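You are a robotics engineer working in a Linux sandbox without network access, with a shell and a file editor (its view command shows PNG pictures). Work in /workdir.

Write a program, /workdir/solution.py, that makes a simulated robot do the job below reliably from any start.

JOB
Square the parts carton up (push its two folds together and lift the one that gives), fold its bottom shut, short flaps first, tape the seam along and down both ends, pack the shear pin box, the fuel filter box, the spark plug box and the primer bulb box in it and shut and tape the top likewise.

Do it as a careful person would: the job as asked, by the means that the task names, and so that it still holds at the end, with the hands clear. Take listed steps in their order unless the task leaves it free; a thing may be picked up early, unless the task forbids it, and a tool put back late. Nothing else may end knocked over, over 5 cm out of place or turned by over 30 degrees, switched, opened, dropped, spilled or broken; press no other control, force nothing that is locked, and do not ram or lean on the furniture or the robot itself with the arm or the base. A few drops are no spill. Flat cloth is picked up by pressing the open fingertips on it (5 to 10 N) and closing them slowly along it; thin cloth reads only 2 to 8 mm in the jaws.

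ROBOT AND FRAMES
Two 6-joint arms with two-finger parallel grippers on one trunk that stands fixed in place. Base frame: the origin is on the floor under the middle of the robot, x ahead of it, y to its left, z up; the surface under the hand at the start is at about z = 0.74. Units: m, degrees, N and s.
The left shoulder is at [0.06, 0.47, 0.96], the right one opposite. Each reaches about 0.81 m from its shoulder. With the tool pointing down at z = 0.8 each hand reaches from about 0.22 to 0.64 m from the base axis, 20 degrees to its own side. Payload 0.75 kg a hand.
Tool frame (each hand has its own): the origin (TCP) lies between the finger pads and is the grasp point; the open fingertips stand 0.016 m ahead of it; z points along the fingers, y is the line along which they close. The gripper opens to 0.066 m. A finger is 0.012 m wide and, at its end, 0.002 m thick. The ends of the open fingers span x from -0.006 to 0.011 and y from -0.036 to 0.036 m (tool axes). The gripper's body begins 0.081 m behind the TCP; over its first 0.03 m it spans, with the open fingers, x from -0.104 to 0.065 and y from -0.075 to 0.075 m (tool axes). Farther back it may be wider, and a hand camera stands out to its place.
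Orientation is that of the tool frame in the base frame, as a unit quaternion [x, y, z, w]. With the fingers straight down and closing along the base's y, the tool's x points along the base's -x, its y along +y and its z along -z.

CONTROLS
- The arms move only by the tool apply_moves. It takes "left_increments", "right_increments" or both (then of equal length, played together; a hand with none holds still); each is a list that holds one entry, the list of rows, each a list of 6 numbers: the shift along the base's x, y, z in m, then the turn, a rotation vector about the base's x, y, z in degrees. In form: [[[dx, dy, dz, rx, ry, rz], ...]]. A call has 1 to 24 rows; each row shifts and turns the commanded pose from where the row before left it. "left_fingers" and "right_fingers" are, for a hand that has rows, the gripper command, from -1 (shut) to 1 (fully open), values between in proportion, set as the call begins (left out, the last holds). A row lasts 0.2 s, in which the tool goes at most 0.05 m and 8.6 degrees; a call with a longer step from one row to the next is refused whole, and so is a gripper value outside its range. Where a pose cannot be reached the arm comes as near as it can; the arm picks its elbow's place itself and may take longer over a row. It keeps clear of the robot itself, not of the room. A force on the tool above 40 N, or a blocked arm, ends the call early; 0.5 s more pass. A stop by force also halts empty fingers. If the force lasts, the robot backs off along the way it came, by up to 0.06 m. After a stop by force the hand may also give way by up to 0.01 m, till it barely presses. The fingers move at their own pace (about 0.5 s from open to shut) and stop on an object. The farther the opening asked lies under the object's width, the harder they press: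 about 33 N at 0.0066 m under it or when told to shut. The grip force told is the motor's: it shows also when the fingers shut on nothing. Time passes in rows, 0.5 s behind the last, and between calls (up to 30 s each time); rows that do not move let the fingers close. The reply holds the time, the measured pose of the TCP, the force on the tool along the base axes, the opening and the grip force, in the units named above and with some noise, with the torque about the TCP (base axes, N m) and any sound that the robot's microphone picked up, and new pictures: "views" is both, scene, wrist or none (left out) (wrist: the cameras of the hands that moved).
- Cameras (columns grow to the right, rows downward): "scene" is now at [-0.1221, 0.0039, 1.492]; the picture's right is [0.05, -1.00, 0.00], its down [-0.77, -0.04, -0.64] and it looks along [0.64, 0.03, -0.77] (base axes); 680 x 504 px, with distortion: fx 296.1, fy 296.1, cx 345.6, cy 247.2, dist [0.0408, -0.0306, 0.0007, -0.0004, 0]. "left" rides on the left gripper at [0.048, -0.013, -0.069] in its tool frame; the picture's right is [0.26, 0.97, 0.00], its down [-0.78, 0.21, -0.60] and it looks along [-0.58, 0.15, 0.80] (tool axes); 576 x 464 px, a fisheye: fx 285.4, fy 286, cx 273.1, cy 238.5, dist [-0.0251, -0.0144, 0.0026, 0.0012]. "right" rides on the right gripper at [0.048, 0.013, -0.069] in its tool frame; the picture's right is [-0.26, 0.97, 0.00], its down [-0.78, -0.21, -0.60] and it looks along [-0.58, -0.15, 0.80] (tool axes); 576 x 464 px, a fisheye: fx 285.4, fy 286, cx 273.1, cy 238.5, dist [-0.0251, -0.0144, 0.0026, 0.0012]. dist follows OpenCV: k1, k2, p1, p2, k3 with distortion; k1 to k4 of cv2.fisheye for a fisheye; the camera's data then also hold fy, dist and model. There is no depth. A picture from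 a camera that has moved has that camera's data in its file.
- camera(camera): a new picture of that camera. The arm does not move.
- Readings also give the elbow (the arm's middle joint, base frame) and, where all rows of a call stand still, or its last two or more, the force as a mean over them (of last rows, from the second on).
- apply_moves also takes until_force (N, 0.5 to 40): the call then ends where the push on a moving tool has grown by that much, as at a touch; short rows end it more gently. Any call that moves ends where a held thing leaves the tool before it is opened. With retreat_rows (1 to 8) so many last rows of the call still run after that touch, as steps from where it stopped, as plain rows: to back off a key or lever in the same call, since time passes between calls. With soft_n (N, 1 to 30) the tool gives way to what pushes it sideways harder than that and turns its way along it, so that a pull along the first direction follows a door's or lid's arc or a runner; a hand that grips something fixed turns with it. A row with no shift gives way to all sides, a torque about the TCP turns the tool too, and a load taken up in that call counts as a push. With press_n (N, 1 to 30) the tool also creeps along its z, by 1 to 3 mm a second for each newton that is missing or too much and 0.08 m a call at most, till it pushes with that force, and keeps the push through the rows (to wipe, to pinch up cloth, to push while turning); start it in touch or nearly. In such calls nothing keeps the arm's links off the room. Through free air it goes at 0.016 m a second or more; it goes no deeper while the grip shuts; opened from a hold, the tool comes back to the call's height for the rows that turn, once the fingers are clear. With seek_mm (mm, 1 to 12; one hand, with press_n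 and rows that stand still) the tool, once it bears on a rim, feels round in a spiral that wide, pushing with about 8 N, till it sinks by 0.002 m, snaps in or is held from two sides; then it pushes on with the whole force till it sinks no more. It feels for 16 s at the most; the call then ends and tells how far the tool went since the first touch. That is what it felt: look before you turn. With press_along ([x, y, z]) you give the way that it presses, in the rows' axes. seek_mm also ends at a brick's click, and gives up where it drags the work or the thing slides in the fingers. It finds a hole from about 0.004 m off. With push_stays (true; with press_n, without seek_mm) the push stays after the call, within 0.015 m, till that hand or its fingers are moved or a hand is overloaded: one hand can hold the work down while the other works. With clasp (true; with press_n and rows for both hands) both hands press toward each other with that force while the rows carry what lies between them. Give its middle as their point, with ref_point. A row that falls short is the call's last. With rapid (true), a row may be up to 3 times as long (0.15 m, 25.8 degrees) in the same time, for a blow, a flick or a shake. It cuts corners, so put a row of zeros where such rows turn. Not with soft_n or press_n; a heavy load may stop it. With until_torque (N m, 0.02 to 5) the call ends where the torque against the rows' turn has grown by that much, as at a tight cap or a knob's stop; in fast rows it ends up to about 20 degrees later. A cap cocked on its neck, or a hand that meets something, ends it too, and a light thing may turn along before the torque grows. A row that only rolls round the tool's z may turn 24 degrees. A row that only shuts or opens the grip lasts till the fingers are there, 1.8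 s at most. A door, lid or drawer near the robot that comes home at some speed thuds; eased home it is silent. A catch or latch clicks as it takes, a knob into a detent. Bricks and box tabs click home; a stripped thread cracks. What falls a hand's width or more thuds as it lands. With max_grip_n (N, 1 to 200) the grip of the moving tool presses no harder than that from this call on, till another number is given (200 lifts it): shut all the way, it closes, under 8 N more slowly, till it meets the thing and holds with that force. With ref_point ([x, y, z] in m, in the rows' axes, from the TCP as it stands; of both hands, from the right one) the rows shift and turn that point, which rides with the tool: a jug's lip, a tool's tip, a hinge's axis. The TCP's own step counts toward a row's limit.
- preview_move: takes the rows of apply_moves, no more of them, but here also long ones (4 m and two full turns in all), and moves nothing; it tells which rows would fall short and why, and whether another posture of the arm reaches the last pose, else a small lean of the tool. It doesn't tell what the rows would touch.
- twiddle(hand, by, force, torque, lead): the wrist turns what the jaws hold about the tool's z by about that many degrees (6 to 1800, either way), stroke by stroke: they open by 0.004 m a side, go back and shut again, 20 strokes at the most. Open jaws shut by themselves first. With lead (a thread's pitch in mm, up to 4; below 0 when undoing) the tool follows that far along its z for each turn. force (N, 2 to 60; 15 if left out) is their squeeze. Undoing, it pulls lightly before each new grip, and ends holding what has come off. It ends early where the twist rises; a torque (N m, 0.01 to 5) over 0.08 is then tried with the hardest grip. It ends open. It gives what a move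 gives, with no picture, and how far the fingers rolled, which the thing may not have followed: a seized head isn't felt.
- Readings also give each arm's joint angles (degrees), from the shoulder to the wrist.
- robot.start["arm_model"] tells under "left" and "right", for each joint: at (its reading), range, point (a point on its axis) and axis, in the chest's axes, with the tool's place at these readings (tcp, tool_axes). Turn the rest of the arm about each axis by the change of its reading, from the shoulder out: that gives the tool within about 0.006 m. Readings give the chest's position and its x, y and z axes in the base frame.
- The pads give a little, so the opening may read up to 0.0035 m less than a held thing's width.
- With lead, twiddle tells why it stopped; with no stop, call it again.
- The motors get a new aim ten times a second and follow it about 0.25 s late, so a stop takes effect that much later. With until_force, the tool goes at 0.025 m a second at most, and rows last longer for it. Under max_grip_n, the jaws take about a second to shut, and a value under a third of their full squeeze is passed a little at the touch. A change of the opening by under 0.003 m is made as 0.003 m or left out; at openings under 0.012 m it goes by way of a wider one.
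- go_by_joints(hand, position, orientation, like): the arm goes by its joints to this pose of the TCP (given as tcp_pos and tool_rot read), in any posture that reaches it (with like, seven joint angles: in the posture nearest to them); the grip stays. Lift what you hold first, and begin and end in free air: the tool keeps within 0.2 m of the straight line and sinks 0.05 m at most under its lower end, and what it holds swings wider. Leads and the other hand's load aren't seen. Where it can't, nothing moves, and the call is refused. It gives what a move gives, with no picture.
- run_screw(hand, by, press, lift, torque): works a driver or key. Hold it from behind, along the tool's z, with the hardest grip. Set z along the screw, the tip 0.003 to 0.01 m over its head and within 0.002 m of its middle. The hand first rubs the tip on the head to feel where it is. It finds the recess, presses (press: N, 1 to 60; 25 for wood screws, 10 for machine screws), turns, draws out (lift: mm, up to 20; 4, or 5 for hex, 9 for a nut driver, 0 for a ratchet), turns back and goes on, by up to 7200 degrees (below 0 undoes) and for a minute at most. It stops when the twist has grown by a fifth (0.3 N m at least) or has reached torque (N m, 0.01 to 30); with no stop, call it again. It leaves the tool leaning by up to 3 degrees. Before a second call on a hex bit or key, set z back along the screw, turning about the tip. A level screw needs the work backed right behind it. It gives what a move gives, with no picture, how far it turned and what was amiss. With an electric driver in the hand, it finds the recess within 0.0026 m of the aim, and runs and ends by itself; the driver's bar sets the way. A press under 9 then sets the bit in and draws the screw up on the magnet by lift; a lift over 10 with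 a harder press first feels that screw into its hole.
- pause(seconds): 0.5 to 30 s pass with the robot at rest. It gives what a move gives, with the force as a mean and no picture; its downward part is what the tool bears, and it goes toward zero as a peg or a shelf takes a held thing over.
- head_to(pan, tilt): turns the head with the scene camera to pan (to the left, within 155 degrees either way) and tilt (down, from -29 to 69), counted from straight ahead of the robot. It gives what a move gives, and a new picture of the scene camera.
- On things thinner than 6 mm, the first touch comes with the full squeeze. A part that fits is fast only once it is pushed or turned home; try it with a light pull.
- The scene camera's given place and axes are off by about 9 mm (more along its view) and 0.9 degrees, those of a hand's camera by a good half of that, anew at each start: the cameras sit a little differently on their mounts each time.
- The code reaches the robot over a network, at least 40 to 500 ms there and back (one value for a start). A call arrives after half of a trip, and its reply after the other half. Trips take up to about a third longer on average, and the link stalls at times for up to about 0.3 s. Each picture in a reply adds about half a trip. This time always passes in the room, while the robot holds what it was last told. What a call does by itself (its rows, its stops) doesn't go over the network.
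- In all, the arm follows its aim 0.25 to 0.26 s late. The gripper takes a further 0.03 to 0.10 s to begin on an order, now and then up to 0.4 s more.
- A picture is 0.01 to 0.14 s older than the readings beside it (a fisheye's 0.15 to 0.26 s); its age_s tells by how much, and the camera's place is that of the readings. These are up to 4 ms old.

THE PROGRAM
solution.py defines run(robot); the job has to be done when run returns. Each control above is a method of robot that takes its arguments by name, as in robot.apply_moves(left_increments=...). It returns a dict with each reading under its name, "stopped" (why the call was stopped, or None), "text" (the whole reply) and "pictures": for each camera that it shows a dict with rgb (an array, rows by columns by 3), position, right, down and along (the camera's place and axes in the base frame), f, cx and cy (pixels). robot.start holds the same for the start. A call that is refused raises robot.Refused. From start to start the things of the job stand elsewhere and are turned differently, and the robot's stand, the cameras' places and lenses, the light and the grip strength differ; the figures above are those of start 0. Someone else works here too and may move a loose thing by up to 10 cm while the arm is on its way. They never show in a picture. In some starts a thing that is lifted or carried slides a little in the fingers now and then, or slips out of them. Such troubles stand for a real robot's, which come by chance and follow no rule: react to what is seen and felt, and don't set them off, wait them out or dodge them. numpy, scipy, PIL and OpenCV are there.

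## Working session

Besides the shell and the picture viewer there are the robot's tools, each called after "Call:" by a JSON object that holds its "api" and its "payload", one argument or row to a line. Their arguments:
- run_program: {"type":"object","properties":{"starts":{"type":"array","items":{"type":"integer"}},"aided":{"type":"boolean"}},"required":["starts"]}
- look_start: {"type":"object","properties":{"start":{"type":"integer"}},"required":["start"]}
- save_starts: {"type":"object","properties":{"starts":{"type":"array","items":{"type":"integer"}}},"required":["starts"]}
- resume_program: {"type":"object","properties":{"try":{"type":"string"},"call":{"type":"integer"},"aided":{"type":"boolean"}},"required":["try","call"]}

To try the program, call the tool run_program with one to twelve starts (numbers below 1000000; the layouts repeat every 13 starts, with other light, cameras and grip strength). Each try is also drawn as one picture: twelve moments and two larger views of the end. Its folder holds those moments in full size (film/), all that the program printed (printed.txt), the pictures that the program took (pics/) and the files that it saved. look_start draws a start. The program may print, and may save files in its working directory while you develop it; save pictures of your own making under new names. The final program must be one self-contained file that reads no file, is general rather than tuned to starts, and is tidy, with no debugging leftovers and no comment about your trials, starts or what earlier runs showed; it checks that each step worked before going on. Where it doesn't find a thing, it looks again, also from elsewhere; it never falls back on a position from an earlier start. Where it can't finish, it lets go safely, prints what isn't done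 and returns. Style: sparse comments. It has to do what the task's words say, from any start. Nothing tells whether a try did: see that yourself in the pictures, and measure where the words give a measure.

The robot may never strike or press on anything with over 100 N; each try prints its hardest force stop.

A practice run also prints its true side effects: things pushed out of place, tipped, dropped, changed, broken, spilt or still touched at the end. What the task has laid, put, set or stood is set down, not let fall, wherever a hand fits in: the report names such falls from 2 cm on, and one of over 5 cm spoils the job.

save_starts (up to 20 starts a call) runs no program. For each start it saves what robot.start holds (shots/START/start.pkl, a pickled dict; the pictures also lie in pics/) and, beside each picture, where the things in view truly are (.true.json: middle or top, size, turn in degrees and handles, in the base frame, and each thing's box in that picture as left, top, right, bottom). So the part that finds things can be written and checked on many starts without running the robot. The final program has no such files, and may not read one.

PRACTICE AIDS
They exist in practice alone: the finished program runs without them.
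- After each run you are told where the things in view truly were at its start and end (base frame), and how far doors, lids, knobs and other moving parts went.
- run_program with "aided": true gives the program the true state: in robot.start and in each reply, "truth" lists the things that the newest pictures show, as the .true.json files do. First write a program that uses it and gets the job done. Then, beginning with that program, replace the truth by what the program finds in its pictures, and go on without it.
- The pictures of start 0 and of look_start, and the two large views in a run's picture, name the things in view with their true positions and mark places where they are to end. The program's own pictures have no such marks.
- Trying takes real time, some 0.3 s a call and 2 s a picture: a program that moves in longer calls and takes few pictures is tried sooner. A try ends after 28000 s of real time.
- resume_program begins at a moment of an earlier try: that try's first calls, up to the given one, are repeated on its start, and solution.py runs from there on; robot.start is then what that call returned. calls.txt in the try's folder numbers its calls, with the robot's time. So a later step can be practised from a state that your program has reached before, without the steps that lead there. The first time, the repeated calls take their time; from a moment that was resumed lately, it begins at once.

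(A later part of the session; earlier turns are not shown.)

```bash
cd /workdir; cat dev/plan.py; cat dev/dbg.py; cat dev/t9.py; cat dev/e23.py; cat sc.sh; cat dev/data.py
```

```text
from copy import copy
from work import *

# ---------------------------------------------------------------- planning


class Rehearsal(Motions):
    """Goes through motions without the robot, noting where they pass and how they strain the arms."""

    def __init__(self, scene):
        self.scene, self.arm, self.held = copy(scene), {h: Arm(h) for h in HANDS}, {h: GUN[:0] for h in HANDS}
        self.scene.boxes = dict(scene.boxes)
        self.passed, self.strain = [], {}
        for h in HANDS:
            self.arm[h].q = HOME[False]

    def note(self, what, strain):
        self.strain[what] = max(self.strain.get(what, 0), strain)

    def cost(self):
        return sum(s * s for s in self.strain.values())

    def low(self, height):
        balls = np.concatenate(self.passed)
        return balls[balls[:, 2] - balls[:, 3] < self.scene.z + height]

    def passes(self, balls):
        self.passed.append(balls)
        self.note('leaflet', short_of(.025, gaps(self.scene.leaflet, balls).min()))
        for block in self.scene.loose():
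            self.note('things', short_of(.006, gaps(block, balls).min()) / 2)
        self.note('platform', short_of(.012, gaps(PLATFORM, balls).min()))

    def carton_is(self, **changes):
        super().carton_is(**changes)
        carton = self.scene.carton
        panels = carton.panels()
        points = np.concatenate([panels, (panels + np.roll(panels, 1, 1)) / 2]).reshape(-1, 3)
        self.passes(np.c_[points, np.zeros(len(points))])
        self.note('edge', short_of(.03, self.scene.inland(carton.c) - .065))

    def play(self, tracks, *_, **__):
        for h, track in tracks.items():
            arm, q = self.arm[h], np.array(track)[:, :6]
            bodies = np.array([self.body(h, stop) for stop in q])
            self.passes(bodies.reshape(-1, 4))
            self.note('table', short_of(.006, gaps(self.scene.table, bodies[:, -len(GRIPPER) - 4:]).min()))
            self.note('limits', short_of(8, min(map(margin, q))))
            self.note('stretch', short_of(24, q[:, 2].min() - BEND))
            self.note('wrist', max(np.abs(np.diff(q[:, 3], prepend=arm.q[3])).max() - 40, 0) / 20)
            if arm.load[0]:
                torque = max(weight_torques(h, s)[1] + arm.load[0] * norm((forward(h, s)[0] - shoulder(h))[:2]) for s in q)
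                self.note('load', max(torque - 10.3, 0))
            arm.q = q[-1]

    def travel(self, poses, **_):
        for h, to in poses.items():
            self.arm[h].q = self.angles(h, to)
        self.play({h: [self.arm[h].q] for h in poses})

    def anchor(self, hand, q):
        self.arm[hand].q = q

    def trace(self, paths, *_):
        return super().trace(paths, .05, 15)

    def pose(self, hand):
        return self.goal(hand)

    def width(self, hand):
        return 0

    def expect(self, *_):
        pass

    def settle(self, *_, **__):
        pass


def rehearse(scene, act, *args):
    trial = Rehearsal(scene)
    try:
        act(trial, *args)
    except Failed:
        trial.note('reach', 30)
    return trial


def best(scene, act, options):
    """Of (price, arguments) the arguments that are cheapest, counting the strain of acting on them."""
    least, chosen = 100, None
    for price, args in sorted(options, key=lambda option: option[0]):
        if price >= least:
            break
        cost = price + rehearse(scene, act, *args).cost()
        if cost < least:
            least, chosen = cost, args
    return chosen


def places(x, y, yaw, *spans, price=0, more=()):
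    """Places round a preferred one, priced by their distance from it."""
    shifts = np.array(list(product(*(range(-n, n + 1) for n in spans))))
    return [(price + .012 * k @ k, (*vec(x, y, yaw) + k * (.015, .02, 8), *more)) for k in shifts]


def setting_up(trial, x, y, yaw, upright):
    trial.carton_is(stance='lying', alpha=0, x=x, y=y, yaw=yaw)
    trial.square()
    trial.carton_is(alpha=165)
    trial.carton_is(alpha=84)
    trial.stand(*upright[:2])


def folding(trial, x, y, yaw):
    trial.carton_is(stance='standing', alpha=74, x=x, y=y, yaw=yaw)
    trial.shear(x, y, yaw)
    trial.fold_short()


def sealing(trial, x, y, yaw, flipped):
    for stance in ('sitting', 'standing'):
        trial.carton_is(stance=stance, alpha=90, x=x, y=y, yaw=yaw)
        if stance == 'sitting':
            trial.clasp(x, y, yaw)
            trial.fold_short()
        trial.fold_long()
        trial.flip_wrist('right', flipped)
        trial.holds_gun()
        trial.tape()
        trial.held['right'], trial.arm['right'].load = GUN[:0], Arm.load
        trial.flip_wrist('right', False)


def lifting(trial, gun, flipped):
    trial.scene.gun = gun
    trial.take_gun(flipped)


def dragging(trial, tilt, gun, to):
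    trial.scene.gun = gun
    trial.drag_gun(to, tilt)


# where each box goes: along the seam, away from the hand that packs it, height of its bottom, and the tool's tilt
SLOTS = {'shear pin box': (-.026, .028, .008, 10), 'fuel filter box': (.022, -.024, .008, 0),
         'spark plug box': (.015, -.018, .044, 0), 'primer bulb box': (-.027, -.037, .008, 0)}


def slot(carton, hand, name):
    """The box as it lies in the carton, and the tool's orientation for setting it there."""
    along, away, bottom, tilt = SLOTS[name]
    a, m, half = carton.R[:, 0], -SIDE[hand] * carton.R[:, 1], vec(*BOXES[name][1]) / 2
    box = Block(vec(carton.x, carton.y, carton.table + bottom + half[2]) + along * a + away * m, rot(Z, heading(m)), half)
    lean = -np.sign(along) * np.clip((abs(along) - .016) / .0014, 0, 9)
    return box, rot(carton.R[:, 1], lean) @ aim(heading(m), tilt)


def packing(trial, x, y, yaw, packer):
    trial.carton_is(stance='sitting', alpha=90, x=x, y=y, yaw=yaw)
    trial.splay()
    for name, hand in packer.items():
        p, R = trial.grasp(*slot(trial.scene.carton, hand, name))
        trial.travel({hand: (p + .1 * Z, R)})
        trial.move(hand, p)


class Plan:
    """Where on the table each part of the job is done, and where the gun and the boxes wait meanwhile."""

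    def __init__(self, scene):
        self.bare = copy(scene)
        self.bare.boxes, self.bare.gun, flat = {}, None, scene.carton
        self.fold = self.choose(folding, places(.39, 0, -90, 3, 6, 2))
        *self.seal, self.flipped = self.choose(sealing, places(.413, -.118, 0, 3, 4, 1, more=[False])
                                               + places(.42, -.06, -16, 3, 5, 3, price=.4, more=[True]))
        self.flat = self.choose(setting_up, [(-.4, (flat.x, flat.y, flat.yaw, self.fold))]
                                + places(.39, -.03, -90, 5, 6, 4, more=[self.fold]))[:3]
        rows = ('shear pin box', 'primer bulb box'), ('fuel filter box', 'spark plug box')
        nearer = [HANDS[int(sum(scene.boxes[name].c[1] for name in row) < 0)] for row in rows]
        for hands in (nearer, ['left'] * 2, ['right'] * 2):
            self.packer = {name: hand for row, hand in zip(rows, hands) for name in row}
            self.pack = self.choose(packing, places(.385, 0, 0, 3, 6, 3, more=[self.packer]))[:3]
            self.sweep(scene)
            trial = copy(scene)
            trial.boxes = {}
            for name in BOXES:
                spots = self.spots(trial, name)
                if len(spots):
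                    trial.boxes[name] = Block(spots[0], np.eye(3), scene.boxes[name].half)
            if len(trial.boxes) == len(BOXES):
                return
        raise Failed('there is no room to lay the boxes aside')

    def choose(self, act, options):
        chosen = best(self.bare, act, options)
        if not chosen:
            raise Failed(f'no place on the table does for the {act.__name__}')
        return chosen

    def sweep(self, scene):
        flat, gun, trial = scene.carton, scene.gun, Rehearsal(self.bare)
        for t in np.linspace(0, 1, 13):
            trial.carton_is(x=flat.x + t * (self.flat[0] - flat.x), y=flat.y + t * (self.flat[1] - flat.y),
                            yaw=flat.yaw + t * wrap(self.flat[2] - flat.yaw))
        setting_up(trial, *self.flat, self.fold)
        folding(trial, *self.fold)
        trial.turn_by_flap(*self.seal[:2], self.seal[2] - 180)
        trial.clasp(*self.pack)
        trial.splay()
        trial.clasp(*self.seal)
        sealing(trial, *self.seal, self.flipped)
        low, options = trial.low(.08), []
        for dx, dy, twist in product(np.arange(-.3, .1, .02), np.arange(-.2, .11, .02), (0, -20, 20)):
            self.bare.gun = rest = replace(gun, c=gun.c + vec(dx, dy, 0), R=rot(Z, twist) @ gun.R)
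            if scene.inland(rest.c + np.array([ROLL, GRIP + .04 * X]) @ rest.R.T).min() > .025:
                crowded = short_of(.015, min(gaps(part, low).min() for part in self.bare.loose()))
                options.append((3 * np.hypot(dx, dy) + abs(twist) / 100 + 2 * crowded ** 2, (rest, self.flipped)))
        self.bare.gun = None
        self.rest = self.choose(lifting, options)[0]
        self.drag = None
        if rehearse(self.bare, lifting, gun, self.flipped).cost() > 1:
            self.drag = self.choose(dragging, [(tilt / 200, (tilt, gun, self.rest)) for tilt in range(0, 66, 5)])[0]
            dragging(trial, self.drag, gun, self.rest)
        else:
            lifting(trial, gun, self.flipped)
        lifting(trial, self.rest, self.flipped)
        self.swept, self.strain = trial.low(.046), trial.strain
        self.open_carton = Carton('sitting', scene.z, *self.pack, left=-50, right=-50).bounds()

    def spots(self, scene, name):
        """Where a box may wait, the roomiest first."""
        points = scene.level(.015)[::4, ::4].reshape(-1, 3)
        points = points[norm(points - shoulder(self.packer[name])) < .65]
        room = self.parking(scene, name, points)
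        return points[np.argsort(-room)[:(room > 0).sum()]]

    def parking(self, scene, name, points):
        """How much room a box has at each point, to wait there till it is packed; under zero is too little."""
        away = norm((points - shoulder(self.packer[name]))[:, :2])
        room = [(norm(points[:, None, :2] - self.swept[:, :2]) - self.swept[:, 3]).min(1) - .055,
                scene.inland(points) - .04, points[:, 0] - .28, .575 - away, away - .24,
                self.open_carton.distance(points) - .11, scene.leaflet.distance(points) - .12]
        room += [block.distance(points) - .07 for block in scene.loose() if block is not scene.boxes.get(name)]
        return np.min(room, 0)
import builtins,pickle,json,os,time
from core import *
import core
np.set_printoptions(precision=4, suppress=True, linewidth=170)
def log(*a):
    with open('out.txt','a') as f: builtins.print(*a,file=f)
STRICT=[1]
class Spy:
    def __init__(s,robot):
        s.robot=robot; s.start=robot.start; s.n=0; s.truth={}; s.fresh={}; s.note(robot.start)
    def note(s,r):
        if r.get('truth'):
            s.fresh={t['name'].replace('parts carton','').strip() or 'carton':t for t in r['truth']}; s.truth.update(s.fresh)
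    def __getattr__(s,name):
        def f(**k):
            r=getattr(s.robot,name)(**k); s.n+=1; s.note(r)
            ex=[l for l in r['text'].split('\n') if not l.startswith(('t:','left_','right_','chest','head','left joints','right joints','pictures','stops so far'))]
            if name!='camera' and (r['stopped'] or ex): log(f'  !! call {s.n}',' | '.join(ex) or r['stopped'])
            if r['stopped'] and STRICT and 'until_force' not in k: raise SystemExit('stopped')
            return r
        return f
def show(b,tag='',hands=HANDS):
    o=f"[{b.api.n}] {tag} t={b.reply['t']}"
    for h in hands:
        p,R=b.pose(h); c,Rc=b.goal(h)
        o+=f"\n   {h[0]} p={p.round(3)} e={((p-c)*1e3).round(1)} er={turn_of(R@Rc.T).round(1)} F={np.round(b.reply[h+'_force']).astype(int)} w={b.width(h)} q={b.joints(h).round().astype(int)}"
    log(o)
def snap(b,tag='',cams=('scene',)):
    from PIL import Image
    T={}
    for c in cams:
        r=b.api.camera(camera=c); T.update(b.api.fresh)
        Image.fromarray(r['pictures'][c]['rgb']).save(f's{b.api.n:04d}_{tag}_{c}.png')
    short=lambda n:''.join(w[0] for w in n.split())
    log(f'   [{b.api.n}] {tag}',' '.join(f"{short(n)}={t['now']:.0f}" for n,t in sorted(T.items()) if 'now' in t and round(t['now'])!=0),*[f"| {n} {t.get('centre',t.get('top'))} y{t.get('yaw')} t{t.get('tilt','')}" for n,t in T.items() if n in SHOWN])
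    return T
def checkpoint(b,name,state=None):
    b.call('pause',seconds=.5)
    pickle.dump((b.arm,b.api.n,b.api.truth,state),open(f'ck_{name}.pkl','wb')); log(f'CHECKPOINT {name} call {b.api.n}')
def restore(robot,run,name):
    import glob
    b=Robot(Spy(robot)); b.arm,b.api.n,b.api.truth,state=pickle.load(open(glob.glob(f'/workdir/runs/{run}*/ck_{name}.pkl')[0],'rb'))
    return b,state
def jgo(b,h,p,R,**k):
    q=inverse(h,p,R); assert margin(q)>0,(h,p,q); b.swing({h:q},**k)
def brief(b,tag,hands=HANDS):
    log(f"[{b.api.n}] {tag} "+' | '.join(f"{h[0]} {(b.pose(h)[0]*1e3).round().astype(int)} e{((b.pose(h)[0]-b.goal(h)[0])*1e3).round().astype(int)} F{np.round(b.reply[h+'_force']).astype(int)} w{b.width(h)*1e3:.0f}" for h in hands))
SHOWN=['inside']
def gunpose(T,r,hd,phi):
    d=rot(Z,hd)[:,0]; u=cosd(phi)*d+sind(phi)*Z; w=np.cross(Z,d); G=np.column_stack([u,np.cross(w,u),w])
    return r+G@T[0],G@T[1]
OFF=vec(.0055,-.005,.0045); TABLE=.7445
def ctruth(b,tag='c',cams=('scene',)):
    """centre, long axis a, tube axis n (toward bottom), alpha; from the newest truth"""
    T=snap(b,tag,cams); g=lambda n,k='centre': np.array(T[n][k])
    n=np.array(next(T[w+' wall']['axis'] for w in('left','back','right') if w+' wall' in T)); n=unit(n)
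    al=next((T[w+' wall']['now'] if w!='back' else 180-T[w+' wall']['now']) for w in('left','back','right') if w+' wall' in T)
    P={}
    for w,off in(('left',.044),('right',.044),('back',.048),('front',.048)):
        for e,s in(('bottom',1),('top',-1)):
            if f'{w} {e} flap' in T: P[w]=g(f'{w} {e} flap','pivot')-s*off*n
        if w+' wall' in T: P[w]=g(w+' wall')
    if 'left' in P and 'right' in P: c=(P['left']+P['right'])/2; a=unit(P['right']-P['left'])
    else:
        c=(P['front']+P['back'])/2; a=unit(P['right']-c) if 'right' in P else unit(c-P['left'])
    log('      carton',(c*1e3).round().astype(int),'a',a.round(2),'n',n.round(2),'al',al)
    return c+OFF,a,n,al
from data import *
from plan import *
import sys
from PIL import Image
def draw(sc,P,name):
    xs=np.arange(.9,.1,-.01); ys=np.arange(.8,-.8,-.01); G=np.dstack([*np.meshgrid(xs,ys,indexing='ij'),np.full((80,160),sc.z+.015)]); g=G.reshape(-1,3)
    im=np.zeros((80*160,3),np.uint8); im[sc.inland(g)>0]=90
    im[(norm(g[:,None,:2]-P.swept[:,:2])-P.swept[:,3]).min(1)<.005]=(150,120,60)
    bx=sc.boxes; sc.boxes={}
    for n,col in (('shear pin box',(0,140,0)),('fuel filter box',(0,90,160))): im[P.parking(sc,n,g)>0]=col
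    sc.boxes=bx
    for B in sc.loose(): im[B.distance(g)<.002]=(255,0,0)
    im[sc.leaflet.distance(g)<.012]=255
    im=cv2.resize(im.reshape(80,160,3),None,fx=2.5,fy=2.5,interpolation=0); cv2.putText(im,name,(4,16),0,.6,(255,255,0),2); return im
ims=[]
for S in map(int,sys.argv[1:]):
    sc=pickle.load(open(f'../tmp/scene{S}.pkl','rb')); t=time.time(); k=sc.carton
    try: P=Plan(sc)
    except Failed as e: print(S,e); continue
    f=lambda p:f'({p[0]:.3f},{p[1]:.3f},{p[2]:.0f})'
    print(S,'flat',f(P.flat),'stay'*int(P.flat[0]==k.x),'fold',f(P.fold),'seal',f(P.seal),'B'*P.flipped,'pack',f(P.pack),''.join(h[0] for h in P.packer.values()),'rest',((P.rest.c-sc.gun.c)[:2]*100).round().astype(int),round(P.rest.yaw-sc.gun.yaw),P.drag,{k:round(float(v),1) for k,v in P.strain.items() if v>.2},f'{time.time()-t:.0f}s')
    ims.append(draw(sc,P,str(S)))
ims+=[ims[0]*0]*(-len(ims)%4)
Image.fromarray(np.vstack([np.hstack(ims[i:i+4]) for i in range(0,len(ims),4)])).save('../tmp/m.png')
from dbg import *
def run(robot):
    b=Robot(Spy(robot)); views=survey(b); t=time.time(); cal,points=calibrate(views); log('cal s',time.time()-t,len(points),cal[:,0].round(1).tolist())
    for h,(o,m) in zip(HANDS,cal):
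        a=b.arm[h]; a.offset,a.mount=o,m; a.q=a.q+o
    pickle.dump((views,b.api.truth,cal,points),open('survey.pkl','wb')); checkpoint(b,'cal')
#!/bin/bash
# newest run: log and all scene snaps
cd /workdir; D=$(./last.sh); cut -c1-220 ${D}out.txt | grep -v "boxes bbf"; python3 mos.py ${1:-4} ${2:-1} $(for f in ${D}s0*scene.png; do echo $f:${3:-150,100,530,370}; done) >/dev/null
from dbg import *
def load(S):
    v,T,cal,pts=pickle.load(open('/workdir/tmp/cal0.pkl' if S==0 else f'/workdir/runs/052_start{S}/survey.pkl','rb'))
    for x in v: x.place(*cal[HANDS.index(x.hand)])
    return v,T,cal,pts
```

View /workdir/start0/pics/000_scene.png

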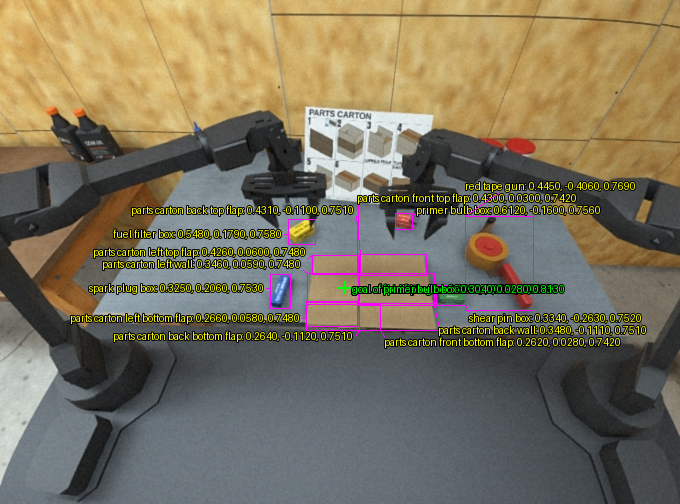

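```bash
cd /workdir; cat dev/t6.py; cd dev; time python3 t9.py 0 1 2 3 4 5 6 7 8 9 10 11 12
```

```text
import sys
from data import *
from see import *
for S in map(int,sys.argv[1:]):
    v,T,cal,pts=load(S); t=time.time()
    sc=Scene(v,pts); k=sc.carton=sc.find_flat(v); sc.z=k.table; g=sc.gun=sc.find_gun(v); c=k.c
    ec=unit(np.subtract(T['back wall']['centre'],T['left wall']['centre'])*(1,1,0)); tc=np.array(T['back wall']['centre'])-.07*ec
    o=f"{S:2d} z{sc.z*1e3:.1f} flat{((c-tc)[:2]*1e3).round().astype(int)} {wrap(k.yaw-heading(ec)):.1f} gun"
    d=lambda b,n,per: f"{((b.c-T[n]['centre']-(c-tc))[:2]*1e3).round().astype(int)}{wrap(b.yaw-T[n]['yaw']-wrap(k.yaw-heading(ec)),per):.0f}"
    o+=d(g,'red tape gun',360) if 'red tape gun' in T else f'{g.c.round(3)}{g.yaw:.0f}'
    for n in BOXES:
        r=sc.boxes[n]=sc.find_box(n,v); o+=f" {n[:2]}"+(d(r,n,180)+'!'*int(r.half[1]*2!=BOXES[n][1][1]) if r else ' NONE')
    print(o); pickle.dump(sc,open(f'../tmp/scene{S}.pkl','wb'))
0 flat (0.354,-0.046,-90) stay fold (0.390,0.000,-90) seal (0.398,-0.138,0)  pack (0.385,0.000,0) rrll rest [ 2 -4] 0 None {'table': 1.0} 5s
1 flat (0.390,-0.030,-90)  fold (0.390,0.000,-90) seal (0.413,-0.158,0)  pack (0.400,0.000,0) rrll rest [0 0] 0 None {'table': 1.4} 16s
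2 flat (0.390,-0.030,-90)  fold (0.390,0.000,-90) seal (0.413,-0.158,0)  pack (0.385,0.000,0) rrll rest [0 0] 0 None {'leaflet': 0.9, 'table': 1.3} 13s
3 flat (0.405,0.010,-90)  fold (0.390,0.020,-90) seal (0.435,-0.020,-16) B pack (0.400,0.020,0) llll rest [-18  -4] 0 30 {'platform': 0.4, 'table': 1.5, 'limits': 0.5, 'load': 0.6} 52s
4 flat (0.430,-0.113,-85) stay fold (0.390,0.000,-90) seal (0.413,-0.158,0)  pack (0.385,0.000,0) rrll rest [0 0] 0 None {'table': 1.6} 19s
5 flat (0.390,-0.030,-90)  fold (0.390,0.000,-90) seal (0.413,-0.158,0)  pack (0.385,0.000,0) rrll rest [ 2 -2] 0 None {'table': 1.8, 'load': 0.2} 32s
6 the right hand does not reach [0.492 0.06  1.023]
7 flat (0.415,-0.031,-94) stay fold (0.390,0.000,-90) seal (0.413,-0.158,0)  pack (0.385,0.000,0) rrll rest [ 2 -2] 0 None {'table': 1.7} 22s
8 flat (0.413,-0.011,-99) stay fold (0.390,0.000,-90) seal (0.398,-0.138,0)  pack (0.385,0.000,0) rrll rest [4 0] 0 None {'table': 1.1} 6s
9 flat (0.348,-0.042,-90) stay fold (0.390,0.000,-90) seal (0.398,-0.198,-8)  pack (0.385,0.000,0) rrll rest [ 6 -4] 0 None {'leaflet': 0.9, 'platform': 0.3, 'table': 1.3, 'limits': 0.7, 'stretch': 0.3} 45s
10 flat (0.390,-0.030,-90)  fold (0.390,0.000,-90) seal (0.398,-0.138,0)  pack (0.385,0.000,0) rrll rest [ 2 -8] 0 None {'table': 1.1} 8s
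11 flat (0.390,-0.030,-90)  fold (0.390,0.000,-90) seal (0.413,-0.158,0)  pack (0.385,0.000,0) rrll rest [  6 -10] 0 None {'table': 1.4} 16s
12 flat (0.405,-0.030,-98)  fold (0.405,0.000,-90) seal (0.398,-0.138,0)  pack (0.400,0.000,8) rrll rest [0 0] 0 None {'table': 0.9} 5s
real	6m10.689s
user	5m48.335s
sys	0m17.105s
```

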